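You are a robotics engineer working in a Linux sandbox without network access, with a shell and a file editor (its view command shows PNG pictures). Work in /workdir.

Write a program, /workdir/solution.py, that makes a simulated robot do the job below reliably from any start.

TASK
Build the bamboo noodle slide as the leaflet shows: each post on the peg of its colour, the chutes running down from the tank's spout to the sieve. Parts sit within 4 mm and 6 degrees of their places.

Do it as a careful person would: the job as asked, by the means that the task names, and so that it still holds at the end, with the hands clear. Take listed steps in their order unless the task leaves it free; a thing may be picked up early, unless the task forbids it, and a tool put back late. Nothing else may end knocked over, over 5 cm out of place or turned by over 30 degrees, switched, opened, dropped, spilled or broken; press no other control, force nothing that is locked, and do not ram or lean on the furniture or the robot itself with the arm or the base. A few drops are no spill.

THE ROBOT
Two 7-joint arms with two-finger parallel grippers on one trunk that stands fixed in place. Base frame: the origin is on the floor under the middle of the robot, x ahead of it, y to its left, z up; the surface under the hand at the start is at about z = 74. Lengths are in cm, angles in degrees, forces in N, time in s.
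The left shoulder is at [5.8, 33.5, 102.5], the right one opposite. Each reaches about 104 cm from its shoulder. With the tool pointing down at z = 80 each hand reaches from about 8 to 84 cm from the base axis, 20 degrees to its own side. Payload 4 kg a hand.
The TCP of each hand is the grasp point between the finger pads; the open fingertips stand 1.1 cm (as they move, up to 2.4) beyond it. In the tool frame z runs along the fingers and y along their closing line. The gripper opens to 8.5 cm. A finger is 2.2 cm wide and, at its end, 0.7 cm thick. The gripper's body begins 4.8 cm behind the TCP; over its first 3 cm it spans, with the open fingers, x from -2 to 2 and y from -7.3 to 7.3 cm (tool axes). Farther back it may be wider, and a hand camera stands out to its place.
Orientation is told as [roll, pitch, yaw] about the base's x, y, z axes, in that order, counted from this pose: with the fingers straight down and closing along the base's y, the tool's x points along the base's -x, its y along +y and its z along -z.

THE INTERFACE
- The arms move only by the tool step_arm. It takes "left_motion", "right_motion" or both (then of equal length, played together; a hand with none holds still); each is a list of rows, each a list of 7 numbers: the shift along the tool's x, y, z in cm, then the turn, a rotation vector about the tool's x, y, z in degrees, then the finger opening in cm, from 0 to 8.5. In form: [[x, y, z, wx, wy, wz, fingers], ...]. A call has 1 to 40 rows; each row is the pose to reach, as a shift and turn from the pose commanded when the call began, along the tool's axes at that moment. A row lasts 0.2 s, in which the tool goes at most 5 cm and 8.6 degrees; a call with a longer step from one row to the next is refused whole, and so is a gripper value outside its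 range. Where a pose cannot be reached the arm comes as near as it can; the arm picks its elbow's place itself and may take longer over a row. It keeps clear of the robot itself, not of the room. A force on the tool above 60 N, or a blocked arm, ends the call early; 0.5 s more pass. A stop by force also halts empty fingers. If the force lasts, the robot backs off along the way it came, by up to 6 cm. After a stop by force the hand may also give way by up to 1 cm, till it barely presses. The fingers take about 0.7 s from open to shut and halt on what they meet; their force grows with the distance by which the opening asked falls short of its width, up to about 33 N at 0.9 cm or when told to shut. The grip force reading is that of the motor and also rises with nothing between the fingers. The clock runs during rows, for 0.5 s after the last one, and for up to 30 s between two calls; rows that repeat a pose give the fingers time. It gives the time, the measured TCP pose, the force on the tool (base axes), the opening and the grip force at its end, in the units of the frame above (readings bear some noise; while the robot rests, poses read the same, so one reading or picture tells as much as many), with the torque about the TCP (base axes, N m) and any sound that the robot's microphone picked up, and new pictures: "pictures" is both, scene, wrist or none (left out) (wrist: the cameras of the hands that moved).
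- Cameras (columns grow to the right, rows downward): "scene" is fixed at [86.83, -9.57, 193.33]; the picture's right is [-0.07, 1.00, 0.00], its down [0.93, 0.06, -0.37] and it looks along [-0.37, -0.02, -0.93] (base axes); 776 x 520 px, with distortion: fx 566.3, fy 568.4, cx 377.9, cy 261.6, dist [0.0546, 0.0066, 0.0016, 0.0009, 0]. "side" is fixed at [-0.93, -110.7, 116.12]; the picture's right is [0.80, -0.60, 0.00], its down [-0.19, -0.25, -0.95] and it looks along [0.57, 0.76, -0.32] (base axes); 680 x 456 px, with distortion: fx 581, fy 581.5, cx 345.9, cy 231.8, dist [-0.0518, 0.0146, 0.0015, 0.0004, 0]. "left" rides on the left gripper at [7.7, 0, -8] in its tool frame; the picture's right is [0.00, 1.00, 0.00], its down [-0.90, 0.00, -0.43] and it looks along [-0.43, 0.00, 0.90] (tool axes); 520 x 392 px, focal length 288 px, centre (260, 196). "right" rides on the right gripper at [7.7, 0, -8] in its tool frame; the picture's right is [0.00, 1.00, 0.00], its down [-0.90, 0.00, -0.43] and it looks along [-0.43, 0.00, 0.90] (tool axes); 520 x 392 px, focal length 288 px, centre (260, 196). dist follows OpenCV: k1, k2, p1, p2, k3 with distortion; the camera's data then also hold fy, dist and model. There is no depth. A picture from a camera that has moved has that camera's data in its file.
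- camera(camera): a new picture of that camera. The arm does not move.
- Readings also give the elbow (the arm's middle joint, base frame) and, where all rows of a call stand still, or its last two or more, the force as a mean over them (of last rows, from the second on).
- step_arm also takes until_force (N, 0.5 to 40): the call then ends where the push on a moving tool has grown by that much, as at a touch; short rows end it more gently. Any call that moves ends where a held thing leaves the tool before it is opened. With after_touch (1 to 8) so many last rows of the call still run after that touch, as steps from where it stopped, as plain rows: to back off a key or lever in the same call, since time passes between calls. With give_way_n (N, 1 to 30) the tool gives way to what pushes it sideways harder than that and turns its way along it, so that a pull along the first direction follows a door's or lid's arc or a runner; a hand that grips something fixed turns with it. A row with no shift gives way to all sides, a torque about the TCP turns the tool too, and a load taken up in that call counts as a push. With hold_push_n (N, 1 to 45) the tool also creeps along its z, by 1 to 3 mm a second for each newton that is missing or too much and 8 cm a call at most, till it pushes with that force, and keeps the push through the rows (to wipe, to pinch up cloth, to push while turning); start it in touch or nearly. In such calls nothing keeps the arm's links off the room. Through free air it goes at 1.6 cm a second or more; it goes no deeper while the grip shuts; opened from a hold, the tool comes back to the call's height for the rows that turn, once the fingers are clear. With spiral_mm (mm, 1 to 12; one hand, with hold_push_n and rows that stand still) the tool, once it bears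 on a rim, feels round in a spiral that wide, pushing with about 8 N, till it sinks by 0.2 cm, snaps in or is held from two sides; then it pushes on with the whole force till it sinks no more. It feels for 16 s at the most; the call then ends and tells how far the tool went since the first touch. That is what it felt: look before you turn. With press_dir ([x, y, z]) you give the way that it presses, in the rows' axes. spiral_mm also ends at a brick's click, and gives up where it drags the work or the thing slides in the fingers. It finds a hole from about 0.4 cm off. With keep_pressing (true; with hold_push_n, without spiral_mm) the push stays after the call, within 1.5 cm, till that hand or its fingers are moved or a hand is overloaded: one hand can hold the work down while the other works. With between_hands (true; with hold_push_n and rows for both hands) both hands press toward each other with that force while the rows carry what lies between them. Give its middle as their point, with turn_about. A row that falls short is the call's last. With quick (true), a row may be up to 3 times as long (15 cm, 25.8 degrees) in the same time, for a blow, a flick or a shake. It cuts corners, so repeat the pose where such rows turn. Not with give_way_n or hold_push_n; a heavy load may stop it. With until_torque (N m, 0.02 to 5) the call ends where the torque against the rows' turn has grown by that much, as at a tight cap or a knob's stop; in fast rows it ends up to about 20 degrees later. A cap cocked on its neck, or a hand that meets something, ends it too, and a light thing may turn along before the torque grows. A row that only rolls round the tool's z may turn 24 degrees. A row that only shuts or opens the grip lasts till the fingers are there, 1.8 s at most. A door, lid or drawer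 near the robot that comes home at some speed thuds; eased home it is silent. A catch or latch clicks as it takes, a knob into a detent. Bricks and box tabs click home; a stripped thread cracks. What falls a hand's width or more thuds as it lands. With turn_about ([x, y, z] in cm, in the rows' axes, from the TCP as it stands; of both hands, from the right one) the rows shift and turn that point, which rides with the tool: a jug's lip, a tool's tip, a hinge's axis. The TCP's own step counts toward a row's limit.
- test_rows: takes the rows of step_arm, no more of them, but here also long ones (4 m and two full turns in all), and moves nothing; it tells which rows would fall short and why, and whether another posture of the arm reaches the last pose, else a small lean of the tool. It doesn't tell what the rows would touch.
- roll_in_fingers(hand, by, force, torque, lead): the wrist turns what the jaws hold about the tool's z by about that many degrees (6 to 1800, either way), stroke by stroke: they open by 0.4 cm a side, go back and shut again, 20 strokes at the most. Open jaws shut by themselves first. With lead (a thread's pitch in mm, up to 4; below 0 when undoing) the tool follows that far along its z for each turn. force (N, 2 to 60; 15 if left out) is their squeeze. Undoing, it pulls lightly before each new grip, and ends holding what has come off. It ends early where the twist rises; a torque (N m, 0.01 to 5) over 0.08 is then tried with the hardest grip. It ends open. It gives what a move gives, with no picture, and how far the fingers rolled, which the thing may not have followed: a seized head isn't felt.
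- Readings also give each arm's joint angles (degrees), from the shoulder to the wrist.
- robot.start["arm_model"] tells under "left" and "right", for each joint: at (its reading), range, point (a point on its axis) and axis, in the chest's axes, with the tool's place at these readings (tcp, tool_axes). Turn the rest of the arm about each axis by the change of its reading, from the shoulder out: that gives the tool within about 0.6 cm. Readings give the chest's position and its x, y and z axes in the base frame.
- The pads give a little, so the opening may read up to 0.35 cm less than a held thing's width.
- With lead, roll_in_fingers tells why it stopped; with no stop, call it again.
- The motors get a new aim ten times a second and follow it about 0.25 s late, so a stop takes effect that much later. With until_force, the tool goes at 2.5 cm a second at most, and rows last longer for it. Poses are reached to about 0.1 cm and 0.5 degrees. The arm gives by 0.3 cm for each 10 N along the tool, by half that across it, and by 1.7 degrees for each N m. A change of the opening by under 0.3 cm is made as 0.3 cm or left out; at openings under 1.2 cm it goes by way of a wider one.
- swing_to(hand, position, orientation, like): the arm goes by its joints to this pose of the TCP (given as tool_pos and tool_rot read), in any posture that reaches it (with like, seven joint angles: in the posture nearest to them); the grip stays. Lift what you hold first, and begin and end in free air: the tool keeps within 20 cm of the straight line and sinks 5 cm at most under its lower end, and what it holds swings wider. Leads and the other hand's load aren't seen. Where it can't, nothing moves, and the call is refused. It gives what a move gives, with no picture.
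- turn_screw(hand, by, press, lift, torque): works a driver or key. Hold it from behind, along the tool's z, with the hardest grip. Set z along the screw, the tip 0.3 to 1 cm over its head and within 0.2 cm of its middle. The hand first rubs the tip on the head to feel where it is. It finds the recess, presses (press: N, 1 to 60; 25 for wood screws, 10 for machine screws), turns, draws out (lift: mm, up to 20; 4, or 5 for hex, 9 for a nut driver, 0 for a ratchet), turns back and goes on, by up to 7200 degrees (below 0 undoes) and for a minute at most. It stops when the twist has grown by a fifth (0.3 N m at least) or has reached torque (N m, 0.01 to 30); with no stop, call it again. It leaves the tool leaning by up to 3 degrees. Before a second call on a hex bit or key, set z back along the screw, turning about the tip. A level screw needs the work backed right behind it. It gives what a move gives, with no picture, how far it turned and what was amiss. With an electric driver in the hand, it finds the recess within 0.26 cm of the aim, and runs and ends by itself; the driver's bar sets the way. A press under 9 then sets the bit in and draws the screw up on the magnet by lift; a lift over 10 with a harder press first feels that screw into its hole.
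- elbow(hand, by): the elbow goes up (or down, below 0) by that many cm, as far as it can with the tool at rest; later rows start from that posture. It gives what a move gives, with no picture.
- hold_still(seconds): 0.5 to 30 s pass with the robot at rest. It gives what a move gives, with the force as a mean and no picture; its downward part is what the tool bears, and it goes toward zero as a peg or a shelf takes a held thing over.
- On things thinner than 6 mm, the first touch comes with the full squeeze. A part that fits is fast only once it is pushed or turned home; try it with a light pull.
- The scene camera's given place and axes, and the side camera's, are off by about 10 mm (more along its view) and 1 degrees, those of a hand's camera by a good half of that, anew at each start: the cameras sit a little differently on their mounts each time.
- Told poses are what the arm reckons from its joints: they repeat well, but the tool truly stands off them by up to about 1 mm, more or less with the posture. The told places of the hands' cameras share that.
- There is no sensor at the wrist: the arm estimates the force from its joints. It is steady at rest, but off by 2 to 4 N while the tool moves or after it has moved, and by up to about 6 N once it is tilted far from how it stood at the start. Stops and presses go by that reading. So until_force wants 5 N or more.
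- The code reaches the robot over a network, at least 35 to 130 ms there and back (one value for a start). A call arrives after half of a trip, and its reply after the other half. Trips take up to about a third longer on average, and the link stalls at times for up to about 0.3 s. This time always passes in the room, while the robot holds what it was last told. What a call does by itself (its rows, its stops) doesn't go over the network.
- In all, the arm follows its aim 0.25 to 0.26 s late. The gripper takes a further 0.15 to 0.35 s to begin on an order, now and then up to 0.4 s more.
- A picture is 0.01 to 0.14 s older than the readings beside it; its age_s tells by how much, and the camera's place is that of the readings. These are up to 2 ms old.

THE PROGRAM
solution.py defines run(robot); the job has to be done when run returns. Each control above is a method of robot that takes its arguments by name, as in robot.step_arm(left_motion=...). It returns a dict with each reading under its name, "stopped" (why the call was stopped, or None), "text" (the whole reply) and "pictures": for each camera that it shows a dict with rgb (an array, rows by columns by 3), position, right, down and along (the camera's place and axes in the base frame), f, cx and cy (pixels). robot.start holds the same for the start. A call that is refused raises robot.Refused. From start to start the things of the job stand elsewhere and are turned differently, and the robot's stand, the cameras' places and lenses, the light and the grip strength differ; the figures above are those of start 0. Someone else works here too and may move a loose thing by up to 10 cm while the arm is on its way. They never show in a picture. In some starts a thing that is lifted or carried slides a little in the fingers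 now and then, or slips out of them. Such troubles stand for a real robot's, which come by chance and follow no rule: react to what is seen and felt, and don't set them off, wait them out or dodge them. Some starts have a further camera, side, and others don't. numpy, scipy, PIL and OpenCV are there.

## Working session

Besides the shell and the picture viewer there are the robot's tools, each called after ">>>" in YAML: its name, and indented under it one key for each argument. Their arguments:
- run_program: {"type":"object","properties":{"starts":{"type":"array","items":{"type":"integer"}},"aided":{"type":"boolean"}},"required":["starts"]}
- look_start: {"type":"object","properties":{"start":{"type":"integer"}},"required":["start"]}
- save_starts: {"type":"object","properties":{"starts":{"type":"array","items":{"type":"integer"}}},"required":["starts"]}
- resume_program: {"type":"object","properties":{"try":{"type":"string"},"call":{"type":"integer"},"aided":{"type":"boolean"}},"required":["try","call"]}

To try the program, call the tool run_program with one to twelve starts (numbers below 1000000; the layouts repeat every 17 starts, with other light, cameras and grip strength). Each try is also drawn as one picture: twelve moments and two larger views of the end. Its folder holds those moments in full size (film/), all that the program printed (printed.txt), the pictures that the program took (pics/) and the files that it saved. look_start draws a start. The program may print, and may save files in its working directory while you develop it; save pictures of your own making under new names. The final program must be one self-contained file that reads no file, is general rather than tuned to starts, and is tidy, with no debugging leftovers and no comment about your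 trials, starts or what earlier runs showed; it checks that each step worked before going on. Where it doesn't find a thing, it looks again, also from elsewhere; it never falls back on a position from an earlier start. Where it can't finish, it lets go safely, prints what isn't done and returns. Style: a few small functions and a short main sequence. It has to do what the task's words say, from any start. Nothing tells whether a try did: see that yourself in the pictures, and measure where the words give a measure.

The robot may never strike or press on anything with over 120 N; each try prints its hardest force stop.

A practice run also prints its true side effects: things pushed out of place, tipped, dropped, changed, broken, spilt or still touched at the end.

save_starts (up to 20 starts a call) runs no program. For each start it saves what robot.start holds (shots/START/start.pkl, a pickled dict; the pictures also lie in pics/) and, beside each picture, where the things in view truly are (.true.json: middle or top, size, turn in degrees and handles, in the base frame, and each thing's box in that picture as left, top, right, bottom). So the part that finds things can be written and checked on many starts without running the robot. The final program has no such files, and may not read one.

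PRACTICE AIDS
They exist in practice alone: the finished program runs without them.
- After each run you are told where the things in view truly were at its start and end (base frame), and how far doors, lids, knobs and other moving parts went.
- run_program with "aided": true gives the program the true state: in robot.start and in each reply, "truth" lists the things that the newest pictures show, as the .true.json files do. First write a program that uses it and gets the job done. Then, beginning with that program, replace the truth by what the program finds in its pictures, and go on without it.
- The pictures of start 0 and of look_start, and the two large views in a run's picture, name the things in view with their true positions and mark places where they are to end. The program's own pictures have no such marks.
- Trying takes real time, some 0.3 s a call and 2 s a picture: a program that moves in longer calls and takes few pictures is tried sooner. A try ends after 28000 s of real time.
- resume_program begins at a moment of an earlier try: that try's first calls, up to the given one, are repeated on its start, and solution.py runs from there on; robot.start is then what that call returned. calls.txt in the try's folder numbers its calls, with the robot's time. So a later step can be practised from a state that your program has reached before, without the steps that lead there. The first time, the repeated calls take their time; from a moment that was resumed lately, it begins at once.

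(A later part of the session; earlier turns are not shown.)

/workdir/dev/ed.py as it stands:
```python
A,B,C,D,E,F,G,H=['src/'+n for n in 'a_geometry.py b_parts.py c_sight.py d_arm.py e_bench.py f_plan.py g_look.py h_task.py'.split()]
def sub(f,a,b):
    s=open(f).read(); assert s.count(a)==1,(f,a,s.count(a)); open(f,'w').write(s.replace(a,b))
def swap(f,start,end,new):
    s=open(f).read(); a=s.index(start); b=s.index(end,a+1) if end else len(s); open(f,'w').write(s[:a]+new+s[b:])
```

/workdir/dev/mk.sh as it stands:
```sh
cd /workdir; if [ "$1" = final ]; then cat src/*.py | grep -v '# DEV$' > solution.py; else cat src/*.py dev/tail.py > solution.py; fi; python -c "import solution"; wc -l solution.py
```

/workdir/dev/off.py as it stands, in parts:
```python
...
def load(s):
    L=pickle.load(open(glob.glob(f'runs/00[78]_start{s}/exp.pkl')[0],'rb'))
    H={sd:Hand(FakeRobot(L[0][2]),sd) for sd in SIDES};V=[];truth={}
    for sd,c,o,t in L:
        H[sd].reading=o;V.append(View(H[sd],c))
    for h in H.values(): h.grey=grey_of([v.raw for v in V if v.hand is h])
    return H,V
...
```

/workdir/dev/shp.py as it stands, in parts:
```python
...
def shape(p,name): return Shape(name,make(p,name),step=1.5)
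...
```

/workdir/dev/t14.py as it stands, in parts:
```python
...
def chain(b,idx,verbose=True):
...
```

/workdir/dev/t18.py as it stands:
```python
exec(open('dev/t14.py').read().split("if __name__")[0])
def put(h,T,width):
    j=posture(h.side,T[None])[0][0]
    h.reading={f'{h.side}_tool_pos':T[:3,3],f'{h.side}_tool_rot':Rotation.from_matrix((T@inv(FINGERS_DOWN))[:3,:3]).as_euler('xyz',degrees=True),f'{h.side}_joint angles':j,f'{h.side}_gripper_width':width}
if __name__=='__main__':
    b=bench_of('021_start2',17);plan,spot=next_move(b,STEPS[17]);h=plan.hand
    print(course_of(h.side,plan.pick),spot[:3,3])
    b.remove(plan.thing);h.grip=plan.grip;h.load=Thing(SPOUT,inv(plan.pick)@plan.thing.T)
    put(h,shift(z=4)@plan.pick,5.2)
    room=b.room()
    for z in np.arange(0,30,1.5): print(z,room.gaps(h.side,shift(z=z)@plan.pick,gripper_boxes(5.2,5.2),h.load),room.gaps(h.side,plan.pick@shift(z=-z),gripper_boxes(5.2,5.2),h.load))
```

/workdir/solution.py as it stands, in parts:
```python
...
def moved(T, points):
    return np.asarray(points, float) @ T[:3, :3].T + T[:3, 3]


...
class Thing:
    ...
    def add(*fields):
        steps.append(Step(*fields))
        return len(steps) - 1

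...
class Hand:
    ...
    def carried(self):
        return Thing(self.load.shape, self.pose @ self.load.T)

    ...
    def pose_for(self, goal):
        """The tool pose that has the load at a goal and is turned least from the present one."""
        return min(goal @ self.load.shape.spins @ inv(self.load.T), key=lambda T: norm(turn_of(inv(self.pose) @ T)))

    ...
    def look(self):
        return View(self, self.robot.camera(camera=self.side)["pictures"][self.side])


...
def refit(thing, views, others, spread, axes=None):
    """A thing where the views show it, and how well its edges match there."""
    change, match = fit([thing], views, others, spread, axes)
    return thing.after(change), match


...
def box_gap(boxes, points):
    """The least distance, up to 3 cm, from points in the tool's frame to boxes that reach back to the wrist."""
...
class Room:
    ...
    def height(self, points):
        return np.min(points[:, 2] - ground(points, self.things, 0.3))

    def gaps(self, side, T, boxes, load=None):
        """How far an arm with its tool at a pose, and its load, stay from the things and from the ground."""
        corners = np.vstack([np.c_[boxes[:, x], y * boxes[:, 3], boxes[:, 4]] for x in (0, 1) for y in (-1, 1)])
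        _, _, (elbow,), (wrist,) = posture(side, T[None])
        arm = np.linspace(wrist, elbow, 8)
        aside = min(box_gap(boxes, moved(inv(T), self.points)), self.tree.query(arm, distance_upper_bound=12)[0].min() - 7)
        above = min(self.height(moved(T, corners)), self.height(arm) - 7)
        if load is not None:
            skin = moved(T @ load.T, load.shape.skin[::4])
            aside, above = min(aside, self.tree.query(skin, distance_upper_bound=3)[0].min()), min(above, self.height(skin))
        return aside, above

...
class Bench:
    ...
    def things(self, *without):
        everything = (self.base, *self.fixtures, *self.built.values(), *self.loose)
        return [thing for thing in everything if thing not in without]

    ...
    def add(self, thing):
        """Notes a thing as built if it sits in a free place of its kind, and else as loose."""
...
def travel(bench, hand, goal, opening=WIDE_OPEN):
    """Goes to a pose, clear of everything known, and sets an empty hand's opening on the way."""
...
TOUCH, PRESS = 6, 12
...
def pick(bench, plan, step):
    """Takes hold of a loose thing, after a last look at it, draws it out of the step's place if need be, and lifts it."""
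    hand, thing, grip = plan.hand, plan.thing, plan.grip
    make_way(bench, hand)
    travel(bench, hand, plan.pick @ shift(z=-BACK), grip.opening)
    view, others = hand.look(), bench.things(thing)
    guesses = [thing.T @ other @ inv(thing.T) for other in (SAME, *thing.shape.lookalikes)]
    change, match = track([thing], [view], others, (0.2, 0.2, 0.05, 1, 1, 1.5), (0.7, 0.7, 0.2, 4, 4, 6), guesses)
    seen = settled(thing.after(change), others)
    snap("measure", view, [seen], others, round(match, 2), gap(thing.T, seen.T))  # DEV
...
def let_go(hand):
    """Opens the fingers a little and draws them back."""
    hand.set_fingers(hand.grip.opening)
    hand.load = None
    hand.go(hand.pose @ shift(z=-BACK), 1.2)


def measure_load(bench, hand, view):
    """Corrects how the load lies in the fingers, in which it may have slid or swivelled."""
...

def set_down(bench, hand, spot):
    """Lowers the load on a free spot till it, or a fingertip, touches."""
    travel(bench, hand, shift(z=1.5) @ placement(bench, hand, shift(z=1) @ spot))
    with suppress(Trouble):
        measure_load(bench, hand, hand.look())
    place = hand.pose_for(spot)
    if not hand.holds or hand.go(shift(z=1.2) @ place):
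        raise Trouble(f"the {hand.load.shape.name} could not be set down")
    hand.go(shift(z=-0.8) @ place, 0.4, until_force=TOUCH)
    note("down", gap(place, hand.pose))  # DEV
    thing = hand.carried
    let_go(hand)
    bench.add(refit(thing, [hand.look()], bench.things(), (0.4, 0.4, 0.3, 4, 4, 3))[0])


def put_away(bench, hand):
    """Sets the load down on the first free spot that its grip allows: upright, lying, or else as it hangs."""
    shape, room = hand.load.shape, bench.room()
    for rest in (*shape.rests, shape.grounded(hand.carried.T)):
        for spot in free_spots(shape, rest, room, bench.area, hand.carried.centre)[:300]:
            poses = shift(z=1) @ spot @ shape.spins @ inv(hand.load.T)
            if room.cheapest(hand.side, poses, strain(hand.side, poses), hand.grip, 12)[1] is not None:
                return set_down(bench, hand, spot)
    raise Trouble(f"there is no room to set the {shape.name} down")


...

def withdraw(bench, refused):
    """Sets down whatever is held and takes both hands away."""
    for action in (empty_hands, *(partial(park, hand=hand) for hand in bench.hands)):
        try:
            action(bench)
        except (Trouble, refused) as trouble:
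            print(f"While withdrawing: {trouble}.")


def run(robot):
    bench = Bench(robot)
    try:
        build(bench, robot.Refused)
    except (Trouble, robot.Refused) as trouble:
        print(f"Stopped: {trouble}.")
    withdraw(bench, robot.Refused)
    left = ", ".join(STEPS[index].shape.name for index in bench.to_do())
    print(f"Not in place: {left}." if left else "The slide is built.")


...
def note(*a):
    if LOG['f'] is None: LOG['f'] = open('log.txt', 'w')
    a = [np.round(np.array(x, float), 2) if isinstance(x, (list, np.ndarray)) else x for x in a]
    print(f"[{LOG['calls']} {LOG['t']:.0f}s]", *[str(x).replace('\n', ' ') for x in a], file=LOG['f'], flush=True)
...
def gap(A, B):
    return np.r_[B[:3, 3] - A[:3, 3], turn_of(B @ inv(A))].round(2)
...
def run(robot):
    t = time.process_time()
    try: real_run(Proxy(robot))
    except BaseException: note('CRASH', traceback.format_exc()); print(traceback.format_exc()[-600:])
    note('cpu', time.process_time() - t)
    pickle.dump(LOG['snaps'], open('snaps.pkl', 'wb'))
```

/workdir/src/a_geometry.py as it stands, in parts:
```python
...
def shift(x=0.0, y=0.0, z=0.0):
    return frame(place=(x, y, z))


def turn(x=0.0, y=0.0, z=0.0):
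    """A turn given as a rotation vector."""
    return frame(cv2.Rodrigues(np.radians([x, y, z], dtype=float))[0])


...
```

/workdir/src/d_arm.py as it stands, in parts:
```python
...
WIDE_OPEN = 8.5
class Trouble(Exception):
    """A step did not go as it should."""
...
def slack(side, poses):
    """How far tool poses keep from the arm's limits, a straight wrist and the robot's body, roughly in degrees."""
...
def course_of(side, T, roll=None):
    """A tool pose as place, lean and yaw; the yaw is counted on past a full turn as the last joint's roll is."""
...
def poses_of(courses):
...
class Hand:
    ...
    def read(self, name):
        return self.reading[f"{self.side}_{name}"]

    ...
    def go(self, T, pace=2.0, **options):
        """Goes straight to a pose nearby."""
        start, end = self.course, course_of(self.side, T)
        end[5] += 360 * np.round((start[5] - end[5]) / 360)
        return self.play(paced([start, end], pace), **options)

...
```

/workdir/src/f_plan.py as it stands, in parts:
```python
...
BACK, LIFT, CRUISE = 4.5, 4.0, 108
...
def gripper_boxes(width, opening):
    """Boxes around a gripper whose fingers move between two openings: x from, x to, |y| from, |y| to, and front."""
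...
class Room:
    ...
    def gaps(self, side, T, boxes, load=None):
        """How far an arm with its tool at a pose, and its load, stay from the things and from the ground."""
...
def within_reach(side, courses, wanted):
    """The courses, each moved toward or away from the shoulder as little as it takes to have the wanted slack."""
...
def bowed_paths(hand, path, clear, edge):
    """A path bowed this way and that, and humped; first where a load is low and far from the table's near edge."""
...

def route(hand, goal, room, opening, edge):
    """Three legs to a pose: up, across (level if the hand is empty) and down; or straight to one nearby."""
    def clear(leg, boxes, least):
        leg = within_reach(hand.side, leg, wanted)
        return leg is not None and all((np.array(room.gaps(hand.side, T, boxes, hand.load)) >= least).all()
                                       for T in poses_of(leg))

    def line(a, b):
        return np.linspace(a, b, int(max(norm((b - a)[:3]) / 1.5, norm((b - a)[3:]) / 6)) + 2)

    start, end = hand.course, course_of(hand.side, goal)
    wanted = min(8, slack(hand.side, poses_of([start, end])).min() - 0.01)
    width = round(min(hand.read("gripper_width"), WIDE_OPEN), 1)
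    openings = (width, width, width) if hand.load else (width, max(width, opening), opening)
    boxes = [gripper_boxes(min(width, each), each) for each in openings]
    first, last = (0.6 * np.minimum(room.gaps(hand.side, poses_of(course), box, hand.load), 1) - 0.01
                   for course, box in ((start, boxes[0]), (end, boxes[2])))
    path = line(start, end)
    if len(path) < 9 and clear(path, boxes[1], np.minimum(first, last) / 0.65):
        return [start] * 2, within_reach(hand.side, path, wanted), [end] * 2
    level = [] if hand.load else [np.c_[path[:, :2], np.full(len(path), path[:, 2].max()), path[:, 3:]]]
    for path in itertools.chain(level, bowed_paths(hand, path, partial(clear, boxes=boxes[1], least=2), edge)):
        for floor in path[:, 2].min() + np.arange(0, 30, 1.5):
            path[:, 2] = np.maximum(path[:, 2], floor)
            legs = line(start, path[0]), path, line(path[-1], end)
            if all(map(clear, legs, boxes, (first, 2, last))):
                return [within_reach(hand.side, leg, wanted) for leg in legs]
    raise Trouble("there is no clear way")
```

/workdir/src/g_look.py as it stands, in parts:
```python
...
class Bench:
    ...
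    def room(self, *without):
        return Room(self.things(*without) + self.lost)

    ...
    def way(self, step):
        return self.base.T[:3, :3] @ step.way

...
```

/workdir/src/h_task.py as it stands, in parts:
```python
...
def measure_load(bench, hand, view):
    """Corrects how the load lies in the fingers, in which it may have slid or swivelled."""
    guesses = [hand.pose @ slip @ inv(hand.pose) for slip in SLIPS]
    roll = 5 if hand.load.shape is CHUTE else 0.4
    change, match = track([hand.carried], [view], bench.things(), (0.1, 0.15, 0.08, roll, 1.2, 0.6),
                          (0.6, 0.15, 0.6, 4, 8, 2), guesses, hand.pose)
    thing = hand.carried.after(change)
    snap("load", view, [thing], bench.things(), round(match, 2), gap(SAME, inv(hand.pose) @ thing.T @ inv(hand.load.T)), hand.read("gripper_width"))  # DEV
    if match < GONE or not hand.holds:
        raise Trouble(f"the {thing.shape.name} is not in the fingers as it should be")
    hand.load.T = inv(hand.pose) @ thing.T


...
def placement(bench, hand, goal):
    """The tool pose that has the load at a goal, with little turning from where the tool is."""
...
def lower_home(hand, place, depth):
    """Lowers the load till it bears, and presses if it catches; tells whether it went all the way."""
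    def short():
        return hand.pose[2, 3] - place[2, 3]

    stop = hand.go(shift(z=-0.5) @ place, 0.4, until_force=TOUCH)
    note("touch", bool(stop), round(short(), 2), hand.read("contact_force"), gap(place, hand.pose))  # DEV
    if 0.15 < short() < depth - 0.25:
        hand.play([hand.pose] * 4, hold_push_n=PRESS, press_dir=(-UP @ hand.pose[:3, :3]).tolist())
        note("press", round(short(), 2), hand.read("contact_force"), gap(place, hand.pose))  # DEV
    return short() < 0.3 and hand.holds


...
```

```bash
cd /workdir; export OMP_NUM_THREADS=1 OPENBLAS_NUM_THREADS=1; cat > /tmp/e.py <<'EOF'
exec(open('dev/ed.py').read())
swap(F, "def route(", None, '''def line(*stops):
    """Closely spaced courses that run straight from stop to stop."""
    return np.vstack([np.linspace(a, b, int(max(norm((b - a)[:3]) / 1.5, norm((b - a)[3:]) / 6)) + 2)
                      for a, b in zip(stops, stops[1:])])


def way_out(course, clear):
    """The nearest course, at or beside the one given, from which the hand can rise freely."""
    for far, yaw in [(0, 0), *itertools.product((2, 4, 7), range(0, 360, 30))]:
        aside = course + far * np.r_[turn(z=yaw)[:2, 0], 0.5, 0, 0, 0]
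        if clear(line(course, aside, np.r_[aside[:2], max(aside[2], CRUISE + 3), aside[3:]])):
            return aside
    return course


def route(hand, goal, room, opening, edge):
    """Three legs to a pose: up, across (level if the hand is empty) and down; or straight to one nearby."""
    def clear(boxes, least, leg):
        leg = within_reach(hand.side, leg, wanted)
        return leg is not None and all((np.array(room.gaps(hand.side, T, boxes, hand.load)) >= least).all()
                                       for T in poses_of(leg))

    start, end = hand.course, course_of(hand.side, goal)
    wanted = min(8, slack(hand.side, poses_of([start, end])).min() - 0.01)
    width = round(min(hand.read("gripper_width"), WIDE_OPEN), 1)
    openings = (width, width, width) if hand.load else (width, max(width, opening), opening)
    boxes = [gripper_boxes(min(width, each), each) for each in openings]
    first, last = (0.6 * np.minimum(room.gaps(hand.side, poses_of(course), box, hand.load), 1) - 0.01
                   for course, box in ((start, boxes[0]), (end, boxes[2])))
    if len(line(start, end)) < 9 and clear(boxes[1], np.minimum(first, last) / 0.65, line(start, end)):
        return [start] * 2, within_reach(hand.side, line(start, end), wanted), [end] * 2
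    leaving, crossing, arriving = (partial(clear, *pair) for pair in zip(boxes, (first, 2, last)))
    for sidestep in (False, True):
        out, back = (way_out(start, leaving), way_out(end, arriving)) if sidestep else (start, end)
        path = line(out, back)
        level = [] if hand.load else [np.c_[path[:, :2], np.full(len(path), path[:, 2].max()), path[:, 3:]]]
        for path in itertools.chain(level, bowed_paths(hand, path, crossing, edge)):
            for floor in path[:, 2].min() + np.arange(0, 30, 1.5):
                path[:, 2] = np.maximum(path[:, 2], floor)
                up, down = line(start, out, path[0]), line(path[-1], back, end)
                if leaving(up) and crossing(path) and arriving(down):
                    return [within_reach(hand.side, leg, wanted) for leg in (up, path, down)]
    raise Trouble("there is no clear way")
''')
sub(H, "roll = 5 if", "roll = 2 if")
sub(H, "(0.6, 0.15, 0.6, 4, 8, 2)", "(0.6, 0.15, 0.6, 2.5, 8, 2)")
sub(H, '''tells whether it went all the way."""''', '''tells whether it went in far enough to be let go."""''')
sub(H, "return short() < 0.3 and hand.holds", "return short() < np.clip(depth - 0.3, 0.3, 0.7) and hand.holds")
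EOF
python /tmp/e.py; cat >> dev/t18.py <<'EOF'
    t=time.time();goal=shift(z=1.5)@placement(b,h,shift(z=1)@spot)
    for leg in route(h,goal,room,4,b.area[0,0]): print(np.array(leg)[::2])
    print(time.time()-t)
EOF
python dev/t18.py | tail -32
```

```text
9.0 (np.float64(0.21719342036149725), np.float64(9.0)) (np.float64(1.592516836436754), np.float64(8.686920092067979))
10.5 (np.float64(0.16479769012430112), np.float64(10.5)) (np.float64(2.106072479887774), np.float64(10.13474010741264))
12.0 (np.float64(0.12839235001143864), np.float64(12.0)) (np.float64(2.3038110269596457), np.float64(11.5825601227573))
13.5 (np.float64(0.13070257704401628), np.float64(13.5)) (np.float64(3.0), np.float64(13.030380138101961))
15.0 (np.float64(0.12767839417171317), np.float64(15.0)) (np.float64(3.0), np.float64(14.478200153446622))
16.5 (np.float64(0.127346271294007), np.float64(16.5)) (np.float64(3.0), np.float64(15.926020168791283))
18.0 (np.float64(0.1872343257171907), np.float64(18.0)) (np.float64(3.0), np.float64(17.373840184135943))
19.5 (np.float64(0.6333242934710334), np.float64(19.5)) (np.float64(3.0), np.float64(18.821660199480604))
21.0 (np.float64(1.5084803791339145), np.float64(21.0)) (np.float64(3.0), np.float64(20.269480214825265))
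22.5 (np.float64(1.7328861906360888), np.float64(22.5)) (np.float64(3.0), np.float64(21.717300230169926))
24.0 (np.float64(2.127532024764187), np.float64(24.0)) (np.float64(3.0), np.float64(23.1651202455146))
25.5 (np.float64(3.0), np.float64(25.5)) (np.float64(3.0), np.float64(24.61294026085926))
27.0 (np.float64(3.0), np.float64(27.0)) (np.float64(3.0), np.float64(26.060760276203936))
28.5 (np.float64(3.0), np.float64(28.5)) (np.float64(3.0), np.float64(27.72837949177844))
[[ 50.56  12.53  81.48  -4.49  14.48 197.23]
 [ 52.56  12.53  82.48  -4.49  14.48 197.23]
 [ 52.56  12.53  83.89  -4.49  14.48 197.23]
 [ 52.56  12.53  86.73  -4.49  14.48 197.23]
 [ 52.56  12.53  89.56  -4.49  14.48 197.23]
 [ 52.56  12.53  92.39  -4.49  14.48 197.23]
 [ 52.56  12.53  95.23  -4.49  14.48 197.23]
 [ 52.56  12.53  98.06  -4.49  14.48 197.23]]
[[ 52.56  12.53  99.48  -4.49  14.48 197.23]
 [ 52.17  14.07  96.48  -3.67  14.57 194.1 ]
 [ 51.13  15.61  93.48  -2.86  14.67 190.97]
 [ 48.98  17.15  90.48  -2.04  14.76 187.83]
 [ 45.63  18.69  87.48  -1.22  14.86 184.7 ]
 [ 41.37  20.23  84.48  -0.41  14.95 181.57]]
[[ 39.06  21.    82.98   0.    15.   180.  ]
 [ 39.06  21.    80.98   0.    15.   180.  ]
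 [ 39.06  21.    79.98   0.    15.   180.  ]]
1.6971969604492188
```

```bash
cd /workdir; for r in runs/0{1,2}*; do [ -f $r/replies.txt ] && grep -H "left the tool" $r/replies.txt | cut -c1-60 | while read l; do n=$(echo $l | sed -E 's/.*txt:([0-9]+) .*/\1/'); echo "$r call $n: $(awk -v n=$n '{c=substr($1,2)+0} c<=n && /\] (plan|grasp)/ {if ($3=="plan") p=$7" "$8" "$9" "$10" "$11; else g=$1" "$2} END {print p, "grasp", g}' $r/log.txt) -> $(grep "^$n " $r/replies.txt | grep -o "time_s: [0-9.]*\|_tool_pos: [^|]*" | tr '\n' ' ')"; done; done
```

```text
runs/012_start3 call 56: cup [43.18 6.76 77.08] yaw grasp [54 148s] -> time_s: 152.3 _tool_pos: [41.88, 62.08, 108.1]  _tool_pos: [48.7, -15.73, 86.2]  
runs/012_start4 call 85: sieve [ 34.53 -55.76 76.23] grasp [83 221s] -> time_s: 226.1 _tool_pos: [42.16, 62.02, 107.91]  _tool_pos: [38.44, -34.8, 87.04]  
runs/012_start6 call 57: cup [40.74 2.49 77.08] yaw grasp [55 158s] -> time_s: 160.8 _tool_pos: [41.75, 62.02, 107.9]  _tool_pos: [40.68, 2.49, 83.33]  
runs/012_start6 call 385: spout [63.45 24.09 74.57] yaw grasp [385 889s] -> time_s: 888.8 _tool_pos: [64.8, 24.43, 77.54]  _tool_pos: [42.2, -62.0, 108.23]  
runs/012_start6 call 410: spout [63.83 22.32 74.57] yaw grasp [410 952s] -> time_s: 951.9 _tool_pos: [64.96, 22.61, 76.98]  _tool_pos: [42.21, -62.0, 108.23]  
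runs/015_start4 call 84: sieve [ 34.53 -55.77 76.24] grasp [82 220s] -> time_s: 224.8 _tool_pos: [41.99, 62.04, 107.87]  _tool_pos: [37.51, -43.63, 87.27]  
runs/017_start6 call 81: sieve [ 32.02 -69.18 76.14] grasp [79 203s] -> time_s: 208.5 _tool_pos: [42.12, 62.0, 107.91]  _tool_pos: [44.15, -55.17, 86.53]  
runs/017_start8 call 198: white post [57.83 16.54 82.8 grasp [196 488s] -> time_s: 491.9 _tool_pos: [41.79, 61.96, 108.25]  _tool_pos: [60.85, 1.92, 92.73]  
runs/017_start8 call 273: lid [30.26 -1.41 76.06] yaw grasp [272 673s] -> time_s: 674.5 _tool_pos: [42.07, 61.9, 108.22]  _tool_pos: [29.77, -1.35, 82.61]  
runs/017_start9 call 285: chute [ 53.15 -53.9 77.27] grasp [283 672s] -> time_s: 677.2 _tool_pos: [41.94, 62.02, 107.62]  _tool_pos: [57.76, -45.86, 92.57]  
runs/017_start9 call 308: tank [42.21 13.87 78.8 ] grasp [307 733s] -> time_s: 734.3 _tool_pos: [41.94, 62.02, 107.62]  _tool_pos: [42.17, 14.83, 85.81]  
runs/019_start11 call 90: sieve [ 38.33 -69.02 76.29] grasp [89 242s] -> time_s: 243.4 _tool_pos: [42.18, 62.04, 107.86]  _tool_pos: [38.18, -74.09, 82.67]  
runs/019_start12 call 144: yellow post [50.9 4.3 79.2] grasp [142 325s] -> time_s: 328.5 _tool_pos: [41.95, 61.81, 108.59]  _tool_pos: [52.96, -9.23, 85.51]  
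runs/020_start16 call 154: chute [ 47.06 -55.43 77.27] grasp [152 364s] -> time_s: 367.2 _tool_pos: [42.14, 61.81, 108.32]  _tool_pos: [49.3, -45.36, 86.61]  
```

```bash
cd /workdir; export OMP_NUM_THREADS=1 OPENBLAS_NUM_THREADS=1; cat > /tmp/e.py <<'EOF'
exec(open('dev/ed.py').read())
swap(H, "def set_down(", "def put_away(", '''def lower_and_let_go(bench, hand, place):
    """Lowers the load toward a pose of the tool till it, or a fingertip, touches, and notes how it comes to lie."""
    hand.go(shift(z=-0.8) @ place, 0.4, until_force=TOUCH)
    note("down", gap(place, hand.pose))  # DEV
    thing = hand.carried
    let_go(hand)
    bench.add(refit(thing, [hand.look()], bench.things(), (0.4, 0.4, 0.3, 4, 4, 3))[0])


def set_down(bench, hand, spot):
    """Carries the load to a free spot and leaves it there."""
    travel(bench, hand, shift(z=1.5) @ placement(bench, hand, shift(z=1) @ spot))
    with suppress(Trouble):
        measure_load(bench, hand, hand.look())
    place = hand.pose_for(spot)
    if not hand.holds or hand.go(shift(z=1.2) @ place):
        raise Trouble(f"the {hand.load.shape.name} could not be set down")
    lower_and_let_go(bench, hand, place)


''')
swap(H, "def withdraw(", "def run(", '''def unload(bench, hand):
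    """Sets down what a hand holds right below it."""
    if hand.load:
        lower_and_let_go(bench, hand, shift(z=-bench.room().height(hand.carried.skin)) @ hand.pose)


def withdraw(bench, refused):
    """Sets down whatever is held and takes both hands away."""
    for action in (empty_hands, *(partial(last, hand=hand) for last in (unload, park) for hand in bench.hands)):
        try:
            action(bench)
        except (Trouble, refused) as trouble:
            print(f"While withdrawing: {trouble}.")


''')
sub(H, '''"""Takes hold of a loose thing, after a last look at it, draws it out of the step's place if need be, and lifts it."""''',
 '''"""Takes hold of a loose thing after a last look at it, draws it out of the step's place if need be, lifts it."""''')
sub(F, '''        aside = min(box_gap(boxes, moved(inv(T), self.points)), self.tree.query(arm, distance_upper_bound=12)[0].min() - 7)
''', '''        aside = min(box_gap(boxes, moved(inv(T), self.points)), self.distance(arm, 12) - 7)
''')
sub(F, '''            aside, above = min(aside, self.tree.query(skin, distance_upper_bound=3)[0].min()), min(above, self.height(skin))
''', '''            aside, above = min(aside, self.distance(skin, 3)), min(above, self.height(skin))
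''')
sub(F, '''    def gaps(self''', '''    def distance(self, points, reach):
        return self.tree.query(points, distance_upper_bound=reach)[0].min()

    def gaps(self''')
EOF
python /tmp/e.py; sh dev/mk.sh final; awk 'length>120 {print FILENAME": "FNR": "length}' solution.py; python - <<'EOF'
import ast,re
s=open('solution.py').read();t=ast.parse(s)
names=set()
for n in ast.walk(t):
    if isinstance(n,(ast.FunctionDef,ast.ClassDef)): names.add(n.name)
    if isinstance(n,(ast.Import,ast.ImportFrom)): names|={a.asname or a.name for a in n.names}
for n in t.body:
    if isinstance(n,ast.Assign):
        for x in ast.walk(n.targets[0]):
            if isinstance(x,ast.Name): names.add(x.id)
print([n for n in names if len(re.findall(r'\b'+n+r'\b',s))<2])
EOF
sh dev/mk.sh; cat dev/res.py
```

```text
1798 solution.py
[]
1881 solution.py
"""python dev/res.py RUN STEP [LAST] : builds a solution.py that resumes at a step; prints the call number"""
import sys,pickle,glob,os,base64
os.system('sh dev/mk.sh')
d=pickle.load(open(glob.glob(f'runs/{sys.argv[1]}*/states.pkl')[0],'rb'))[int(sys.argv[2])]
open('solution.py','a').write(f"\nimport base64\nRESUME=(pickle.loads(base64.b64decode({base64.b64encode(pickle.dumps(d))!r})),{','.join(sys.argv[2:])})\n")
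if os.path.exists('dev/extra.py'): open('solution.py','a').write(open('dev/extra.py').read())
print('call',d['call'])
```

```bash
cd /workdir; ls dev/extra.py 2>/dev/null; python dev/res.py 021_start2 17
```

```text
1881 solution.py
call 289
```

>>> resume_program:
  try: "021_start2"
  call: 289
  aided: true

```text
start 2: the program ran to its end; ended at 760 s after 36 calls; force stops 0; side effects: none; picture: runs/022_start2/film.png
truly, at the start (base frame, cm): noodle slide base middle [41.9, -8.5, 75.7], turned -90.0 degrees; red-banded bamboo post middle [46.0, 13.0, 77.3], turned -90.0 degrees; red-banded bamboo post middle [65.2, 33.0, 76.5], turned 56.0 degrees; yellow-banded bamboo post middle [46.0, 19.2, 79.2], turned -90.0 degrees; yellow-banded bamboo post middle [23.9, 23.3, 78.4], turned 105.0 degrees; blue-banded bamboo post middle [46.0, 25.4, 81.1], turned -90.0 degrees; blue-banded bamboo post middle [52.8, 25.4, 81.1], turned -90.0 degrees; white-banded bamboo post middle [46.0, 31.6, 82.8], turned -90.0 degrees; white-banded bamboo post middle [52.8, 31.6, 82.8], turned -90.0 degrees; bamboo chute middle [42.3, -40.5, 77.2], turned 83.0 degrees; bamboo chute middle [49.0, -41.3, 77.2], turned 83.0 degrees; bamboo chute middle [63.1, -46.5, 75.7], turned 72.0 degrees; bamboo water tank middle [44.1, 40.6, 78.0], turned -121.0 degrees; cane spout middle [50.1, 12.3, 75.4], turned 107.0 degrees; tank lid middle [32.0, 41.9, 75.3], turned -159.0 degrees; striped dipping cup middle [38.8, 19.4, 77.1], turned 11.0 degrees
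truly, at the end (base frame, cm): noodle slide base middle [41.9, -8.5, 75.7], turned -90.0 degrees; red-banded bamboo post middle [32.8, -6.6, 78.1], turned -104.0 degrees; red-banded bamboo post middle [32.8, -17.6, 78.1], turned 57.0 degrees; yellow-banded bamboo post middle [48.3, -18.9, 80.0], turned -90.0 degrees; yellow-banded bamboo post middle [37.3, -19.0, 80.0], turned 105.0 degrees; blue-banded bamboo post middle [50.1, -14.5, 81.9], turned 106.0 degrees; blue-banded bamboo post middle [50.1, -3.5, 81.9], turned -90.0 degrees; white-banded bamboo post middle [47.4, 3.7, 83.6], turned -90.0 degrees; white-banded bamboo post middle [52.7, 3.7, 83.6], turned -90.0 degrees; bamboo chute middle [42.8, -19.0, 85.8], turned -180.0 degrees; bamboo chute middle [32.8, -12.2, 82.0], turned 90.0 degrees; bamboo chute middle [50.1, -9.0, 89.6], turned -90.0 degrees; bamboo water tank middle [50.0, 2.9, 94.6], turned -90.0 degrees; cane spout middle [50.0, -1.9, 93.9], turned -89.0 degrees; tank lid middle [50.0, 3.7, 99.2], turned -114.0 degrees; striped dipping cup middle [42.4, -4.6, 77.9], turned 13.0 degrees
The slide is built.
```

```bash
cd /workdir; sh dev/mk.sh
```

```text
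1881 solution.py
```

>>> run_program:
  starts: [17,18,19,20,21,22]
  aided: true

```text
start 17: the program ran to its end; ended at 711 s after 291 calls; force stops 0; side effects: none; picture: runs/023_start17/film.png
truly, at the start (base frame, cm): noodle slide base middle [48.6, -19.4, 75.7], turned -91.0 degrees; red-banded bamboo post middle [51.0, 3.0, 77.3], turned -90.0 degrees; red-banded bamboo post middle [37.2, 14.3, 77.3], turned -138.0 degrees; yellow-banded bamboo post middle [51.0, 9.2, 79.2], turned -90.0 degrees; yellow-banded bamboo post middle [61.6, 36.2, 78.4], turned -4.0 degrees; blue-banded bamboo post middle [51.0, 15.4, 81.1], turned -90.0 degrees; blue-banded bamboo post middle [57.8, 15.4, 81.1], turned -90.0 degrees; white-banded bamboo post middle [51.0, 21.6, 82.8], turned -90.0 degrees; white-banded bamboo post middle [57.8, 21.6, 82.8], turned -90.0 degrees; bamboo chute middle [44.6, -49.6, 77.2], turned 90.0 degrees; bamboo chute middle [51.4, -49.6, 77.2], turned 90.0 degrees; bamboo chute middle [73.7, -59.7, 76.4], turned -122.0 degrees; bamboo water tank middle [35.6, 24.9, 78.5], turned -142.0 degrees; cane spout middle [54.3, 5.4, 75.4], turned -91.0 degrees; tank lid middle [49.2, 30.4, 75.3], turned -135.0 degrees; striped dipping cup middle [43.2, 11.7, 77.1], turned -90.0 degrees
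truly, at the end (base frame, cm): noodle slide base middle [48.6, -19.4, 75.7], turned -91.0 degrees; red-banded bamboo post middle [39.5, -17.3, 78.1], turned -76.0 degrees; red-banded bamboo post middle [39.3, -28.3, 78.1], turned 110.0 degrees; yellow-banded bamboo post middle [54.8, -30.0, 80.0], turned -76.0 degrees; yellow-banded bamboo post middle [43.8, -29.8, 80.0], turned -47.0 degrees; blue-banded bamboo post middle [56.8, -14.5, 81.9], turned -91.0 degrees; blue-banded bamboo post middle [56.6, -25.5, 81.9], turned 134.0 degrees; white-banded bamboo post middle [54.4, -7.3, 83.6], turned -90.0 degrees; white-banded bamboo post middle [59.6, -7.4, 83.6], turned -61.0 degrees; bamboo chute middle [49.3, -29.9, 85.8], turned 179.0 degrees; bamboo chute middle [39.4, -22.9, 82.0], turned 89.0 degrees; bamboo chute middle [56.7, -20.0, 89.6], turned -91.0 degrees; bamboo water tank middle [57.0, -8.1, 94.6], turned -91.0 degrees; cane spout middle [56.9, -13.0, 93.9], turned 90.0 degrees; tank lid middle [57.1, -7.4, 99.2], turned 148.0 degrees; striped dipping cup middle [49.3, -15.6, 77.9], turned -91.0 degrees
Trying again: the right hand was stopped on its way.
The slide is built.

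start 18: the program ran to its end; ended at 762 s after 334 calls; force stops 0; side effects: none; picture: runs/023_start18/film.png
truly, at the start (base frame, cm): noodle slide base middle [50.6, -24.8, 75.7], turned -89.0 degrees; red-banded bamboo post middle [51.0, -2.0, 77.3], turned -90.0 degrees; red-banded bamboo post middle [55.5, -4.5, 77.3], turned 112.0 degrees; yellow-banded bamboo post middle [51.0, 4.2, 79.2], turned -90.0 degrees; yellow-banded bamboo post middle [28.3, 11.4, 78.4], turned 20.0 degrees; blue-banded bamboo post middle [51.0, 10.4, 81.1], turned -90.0 degrees; blue-banded bamboo post middle [57.8, 10.4, 81.1], turned -90.0 degrees; white-banded bamboo post middle [51.0, 16.6, 82.8], turned -90.0 degrees; white-banded bamboo post middle [57.8, 16.6, 82.8], turned -90.0 degrees; bamboo chute middle [47.2, -54.1, 77.2], turned 90.0 degrees; bamboo chute middle [54.0, -54.1, 77.2], turned 90.0 degrees; bamboo chute middle [60.8, -54.1, 77.2], turned -90.0 degrees; bamboo water tank middle [60.2, 26.8, 78.0], turned 53.0 degrees; cane spout middle [26.7, 16.7, 74.6], turned 113.0 degrees; tank lid middle [35.2, 6.7, 76.1], turned -90.0 degrees; striped dipping cup middle [45.5, 9.0, 77.1], turned -179.0 degrees
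truly, at the end (base frame, cm): noodle slide base middle [50.6, -24.8, 75.7], turned -89.0 degrees; red-banded bamboo post middle [41.5, -23.0, 78.1], turned -69.0 degrees; red-banded bamboo post middle [41.6, -34.0, 78.1], turned 99.0 degrees; yellow-banded bamboo post middle [57.2, -35.2, 80.0], turned -89.0 degrees; yellow-banded bamboo post middle [46.2, -35.3, 80.0], turned 20.0 degrees; blue-banded bamboo post middle [58.8, -19.7, 81.9], turned -89.0 degrees; blue-banded bamboo post middle [58.9, -30.7, 81.9], turned 136.0 degrees; white-banded bamboo post middle [56.1, -12.5, 83.6], turned -103.0 degrees; white-banded bamboo post middle [61.3, -12.4, 83.6], turned -89.0 degrees; bamboo chute middle [41.6, -28.5, 82.0], turned 90.0 degrees; bamboo chute middle [58.9, -25.2, 89.6], turned -89.0 degrees; bamboo chute middle [51.7, -35.2, 85.8], turned -179.0 degrees; bamboo water tank middle [58.7, -13.3, 94.6], turned -89.0 degrees; cane spout middle [58.9, -18.0, 93.9], turned 91.0 degrees; tank lid middle [58.7, -12.5, 99.2], turned -89.0 degrees; striped dipping cup middle [50.3, -28.8, 77.9], turned 122.0 degrees
Trying again: the chute does not sit in its place.
Trying again: things have moved.
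The slide is built.

start 19: the program ran to its end; ended at 822 s after 348 calls; force stops 0; side effects: none; picture: runs/023_start19/film.png
truly, at the start (base frame, cm): noodle slide base middle [41.9, -8.5, 75.7], turned -90.0 degrees; red-banded bamboo post middle [46.0, 13.0, 77.3], turned -90.0 degrees; red-banded bamboo post middle [65.2, 33.0, 76.5], turned 56.0 degrees; yellow-banded bamboo post middle [46.0, 19.2, 79.2], turned -90.0 degrees; yellow-banded bamboo post middle [23.9, 23.3, 78.4], turned 105.0 degrees; blue-banded bamboo post middle [46.0, 25.4, 81.1], turned -90.0 degrees; blue-banded bamboo post middle [52.8, 25.4, 81.1], turned -90.0 degrees; white-banded bamboo post middle [46.0, 31.6, 82.8], turned -90.0 degrees; white-banded bamboo post middle [52.8, 31.6, 82.8], turned -90.0 degrees; bamboo chute middle [42.3, -40.5, 77.2], turned 83.0 degrees; bamboo chute middle [49.0, -41.3, 77.2], turned 83.0 degrees; bamboo chute middle [63.1, -46.5, 75.7], turned 72.0 degrees; bamboo water tank middle [44.1, 40.6, 78.0], turned -121.0 degrees; cane spout middle [50.1, 12.3, 75.4], turned 107.0 degrees; tank lid middle [32.0, 41.9, 75.3], turned -159.0 degrees; striped dipping cup middle [38.8, 19.4, 77.1], turned 11.0 degrees
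truly, at the end (base frame, cm): noodle slide base middle [41.9, -8.5, 75.7], turned -90.0 degrees; red-banded bamboo post middle [32.8, -6.6, 78.1], turned -105.0 degrees; red-banded bamboo post middle [32.8, -17.6, 78.1], turned 57.0 degrees; yellow-banded bamboo post middle [48.3, -18.9, 80.0], turned -90.0 degrees; yellow-banded bamboo post middle [37.3, -19.0, 80.0], turned 105.0 degrees; blue-banded bamboo post middle [50.1, -14.5, 81.9], turned 105.0 degrees; blue-banded bamboo post middle [50.0, -3.5, 81.9], turned -90.0 degrees; white-banded bamboo post middle [47.4, 3.7, 83.6], turned -90.0 degrees; white-banded bamboo post middle [52.6, 3.8, 83.6], turned -90.0 degrees; bamboo chute middle [42.8, -19.0, 85.8], turned -180.0 degrees; bamboo chute middle [32.8, -12.1, 82.0], turned 90.0 degrees; bamboo chute middle [50.0, -9.0, 89.6], turned -90.0 degrees; bamboo water tank middle [50.0, 2.9, 94.6], turned -89.0 degrees; cane spout middle [50.1, -1.8, 93.9], turned 91.0 degrees; tank lid middle [50.0, 3.7, 99.2], turned -128.0 degrees; striped dipping cup middle [41.6, -12.4, 77.9], turned 56.0 degrees
Trying again: things have moved.
Trying again: the left hand was stopped on its way.
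The slide is built.

start 20: the program ran to its end; ended at 655 s after 275 calls; force stops 0; side effects: none; picture: runs/023_start20/film.png
truly, at the start (base frame, cm): noodle slide base middle [49.2, -23.6, 75.7], turned -90.0 degrees; red-banded bamboo post middle [51.0, -2.0, 77.3], turned -90.0 degrees; red-banded bamboo post middle [33.5, 0.4, 77.3], turned -140.0 degrees; yellow-banded bamboo post middle [51.0, 4.2, 79.2], turned -90.0 degrees; yellow-banded bamboo post middle [63.7, 23.0, 78.4], turned -44.0 degrees; blue-banded bamboo post middle [51.0, 10.4, 81.1], turned -90.0 degrees; blue-banded bamboo post middle [57.8, 10.4, 81.1], turned -90.0 degrees; white-banded bamboo post middle [51.0, 16.6, 82.8], turned -90.0 degrees; white-banded bamboo post middle [57.8, 16.6, 82.8], turned -90.0 degrees; bamboo chute middle [45.9, -54.2, 77.2], turned 89.0 degrees; bamboo chute middle [52.6, -54.3, 77.2], turned 89.0 degrees; bamboo chute middle [59.4, -54.5, 77.2], turned -91.0 degrees; bamboo water tank middle [40.5, 29.1, 78.0], turned 58.0 degrees; cane spout middle [44.2, 14.5, 75.4], turned 33.0 degrees; tank lid middle [35.2, 6.7, 76.1], turned -90.0 degrees; striped dipping cup middle [43.2, 6.7, 77.1], turned -90.0 degrees
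truly, at the end (base frame, cm): noodle slide base middle [49.2, -23.6, 75.7], turned -90.0 degrees; red-banded bamboo post middle [40.1, -21.7, 78.1], turned -91.0 degrees; red-banded bamboo post middle [40.1, -32.7, 78.1], turned -49.0 degrees; yellow-banded bamboo post middle [55.5, -34.1, 80.0], turned -90.0 degrees; yellow-banded bamboo post middle [44.6, -34.1, 80.0], turned -29.0 degrees; blue-banded bamboo post middle [57.4, -18.6, 81.9], turned -90.0 degrees; blue-banded bamboo post middle [57.4, -29.6, 81.9], turned 75.0 degrees; white-banded bamboo post middle [54.8, -11.4, 83.6], turned -105.0 degrees; white-banded bamboo post middle [60.0, -11.4, 83.6], turned -90.0 degrees; bamboo chute middle [40.1, -27.2, 82.0], turned 90.0 degrees; bamboo chute middle [57.4, -24.0, 89.6], turned -90.0 degrees; bamboo chute middle [50.0, -34.1, 85.8], turned -180.0 degrees; bamboo water tank middle [57.4, -12.2, 94.6], turned -91.0 degrees; cane spout middle [57.3, -17.1, 93.8], turned -91.0 degrees; tank lid middle [57.4, -11.5, 99.2], turned -90.0 degrees; striped dipping cup middle [48.8, -27.5, 77.9], turned -46.0 degrees
The slide is built.

start 21: the program ran to its end; ended at 1162 s after 514 calls; force stops 0; side effects: none; picture: runs/023_start21/film.png
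truly, at the start (base frame, cm): noodle slide base middle [43.6, -9.3, 75.7], turned -87.0 degrees; red-banded bamboo post middle [47.6, 11.9, 77.3], turned 151.0 degrees; red-banded bamboo post middle [35.3, 33.6, 77.3], turned 88.0 degrees; yellow-banded bamboo post middle [51.0, 19.2, 79.2], turned -90.0 degrees; yellow-banded bamboo post middle [32.6, 14.9, 79.2], turned -164.0 degrees; blue-banded bamboo post middle [51.0, 25.4, 81.1], turned -90.0 degrees; blue-banded bamboo post middle [57.8, 25.4, 81.1], turned -90.0 degrees; white-banded bamboo post middle [51.0, 31.6, 82.8], turned -90.0 degrees; white-banded bamboo post middle [57.8, 31.6, 82.8], turned -90.0 degrees; bamboo chute middle [47.3, -41.1, 77.2], turned 87.0 degrees; bamboo chute middle [54.1, -41.4, 77.2], turned 87.0 degrees; bamboo chute middle [60.9, -41.7, 77.2], turned -93.0 degrees; bamboo water tank middle [45.2, 39.7, 78.0], turned 5.0 degrees; cane spout middle [64.1, 34.0, 74.6], turned 153.0 degrees; tank lid middle [29.0, 29.1, 75.7], turned 1.0 degrees; striped dipping cup middle [43.2, 21.7, 77.1], turned -90.0 degrees
truly, at the end (base frame, cm): noodle slide base middle [43.6, -9.3, 75.7], turned -87.0 degrees; red-banded bamboo post middle [35.0, -18.8, 78.1], turned 128.0 degrees; red-banded bamboo post middle [34.5, -7.8, 78.1], turned -28.0 degrees; yellow-banded bamboo post middle [39.6, -20.0, 80.0], turned -117.0 degrees; yellow-banded bamboo post middle [50.5, -19.4, 80.0], turned -162.0 degrees; blue-banded bamboo post middle [51.6, -3.9, 81.9], turned -87.0 degrees; blue-banded bamboo post middle [52.1, -14.9, 81.9], turned 138.0 degrees; white-banded bamboo post middle [48.7, 3.2, 83.6], turned -87.0 degrees; white-banded bamboo post middle [53.9, 3.4, 83.6],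 turned -87.0 degrees; bamboo chute middle [45.0, -19.7, 85.8], turned -177.0 degrees; bamboo chute middle [51.9, -9.3, 89.6], turned -87.0 degrees; bamboo chute middle [34.8, -13.3, 82.0], turned 93.0 degrees; bamboo water tank middle [51.3, 2.5, 94.6], turned -88.0 degrees; cane spout middle [51.4, -2.3, 93.9], turned 92.0 degrees; tank lid middle [51.3, 3.3, 99.2], turned -71.0 degrees; striped dipping cup middle [44.0, -5.5, 77.9], turned -132.0 degrees
Trying again: the left hand was stopped on its way.
Trying again: the left hand was stopped on its way.
Trying again: the left hand was stopped on its way.
Trying again: the left hand was stopped on its way.
Trying again: the left hand was stopped on its way.
Trying again: the left hand was stopped on its way.
Trying again: the left hand was stopped on its way.
Trying again: the left hand was stopped on its way.
Trying again: the right hand was stopped on its way.
Trying again: the cup did not lift.
The slide is built.

start 22: the program ran to its end; ended at 676 s after 283 calls; force stops 0; side effects: none; picture: runs/023_start22/film.png
truly, at the start (base frame, cm): noodle slide base middle [49.2, -23.3, 75.7], turned -90.0 degrees; red-banded bamboo post middle [45.5, -2.3, 77.3], turned 47.0 degrees; red-banded bamboo post middle [56.7, 1.4, 77.3], turned 12.0 degrees; yellow-banded bamboo post middle [44.5, 12.4, 79.2], turned 74.0 degrees; yellow-banded bamboo post middle [62.5, 28.0, 78.4], turned -22.0 degrees; blue-banded bamboo post middle [51.0, 10.4, 81.1], turned -90.0 degrees; blue-banded bamboo post middle [57.8, 10.4, 81.1], turned -90.0 degrees; white-banded bamboo post middle [51.0, 16.6, 82.8], turned -90.0 degrees; white-banded bamboo post middle [57.8, 16.6, 82.8], turned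 -90.0 degrees; bamboo chute middle [45.0, -55.8, 77.2], turned 91.0 degrees; bamboo chute middle [51.8, -55.8, 77.2], turned 91.0 degrees; bamboo chute middle [59.7, -54.1, 77.2], turned 92.0 degrees; bamboo water tank middle [44.2, 25.2, 78.0], turned -25.0 degrees; cane spout middle [54.5, 17.7, 75.4], turned -91.0 degrees; tank lid middle [30.4, 1.7, 76.0], turned 107.0 degrees; striped dipping cup middle [43.2, 6.7, 77.1], turned -90.0 degrees
truly, at the end (base frame, cm): noodle slide base middle [49.2, -23.3, 75.7], turned -90.0 degrees; red-banded bamboo post middle [40.1, -32.3, 78.1], turned 46.0 degrees; red-banded bamboo post middle [40.1, -21.3, 78.1], turned 17.0 degrees; yellow-banded bamboo post middle [55.5, -33.8, 80.0], turned 74.0 degrees; yellow-banded bamboo post middle [44.5, -33.8, 80.0], turned -21.0 degrees; blue-banded bamboo post middle [57.4, -18.3, 81.9], turned -90.0 degrees; blue-banded bamboo post middle [57.4, -29.3, 81.9], turned 75.0 degrees; white-banded bamboo post middle [54.8, -11.1, 83.6], turned -105.0 degrees; white-banded bamboo post middle [60.0, -11.1, 83.6], turned -90.0 degrees; bamboo chute middle [57.4, -23.8, 89.6], turned -90.0 degrees; bamboo chute middle [50.0, -33.8, 85.8], turned 180.0 degrees; bamboo chute middle [40.1, -26.8, 82.0], turned 90.0 degrees; bamboo water tank middle [57.5, -11.9, 94.6], turned -90.0 degrees; cane spout middle [57.5, -16.6, 93.9], turned 90.0 degrees; tank lid middle [57.5, -11.0, 99.2], turned 35.0 degrees; striped dipping cup middle [48.7, -27.2, 77.9], turned -90.0 degrees
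Trying again: things have moved.
The slide is built.
```

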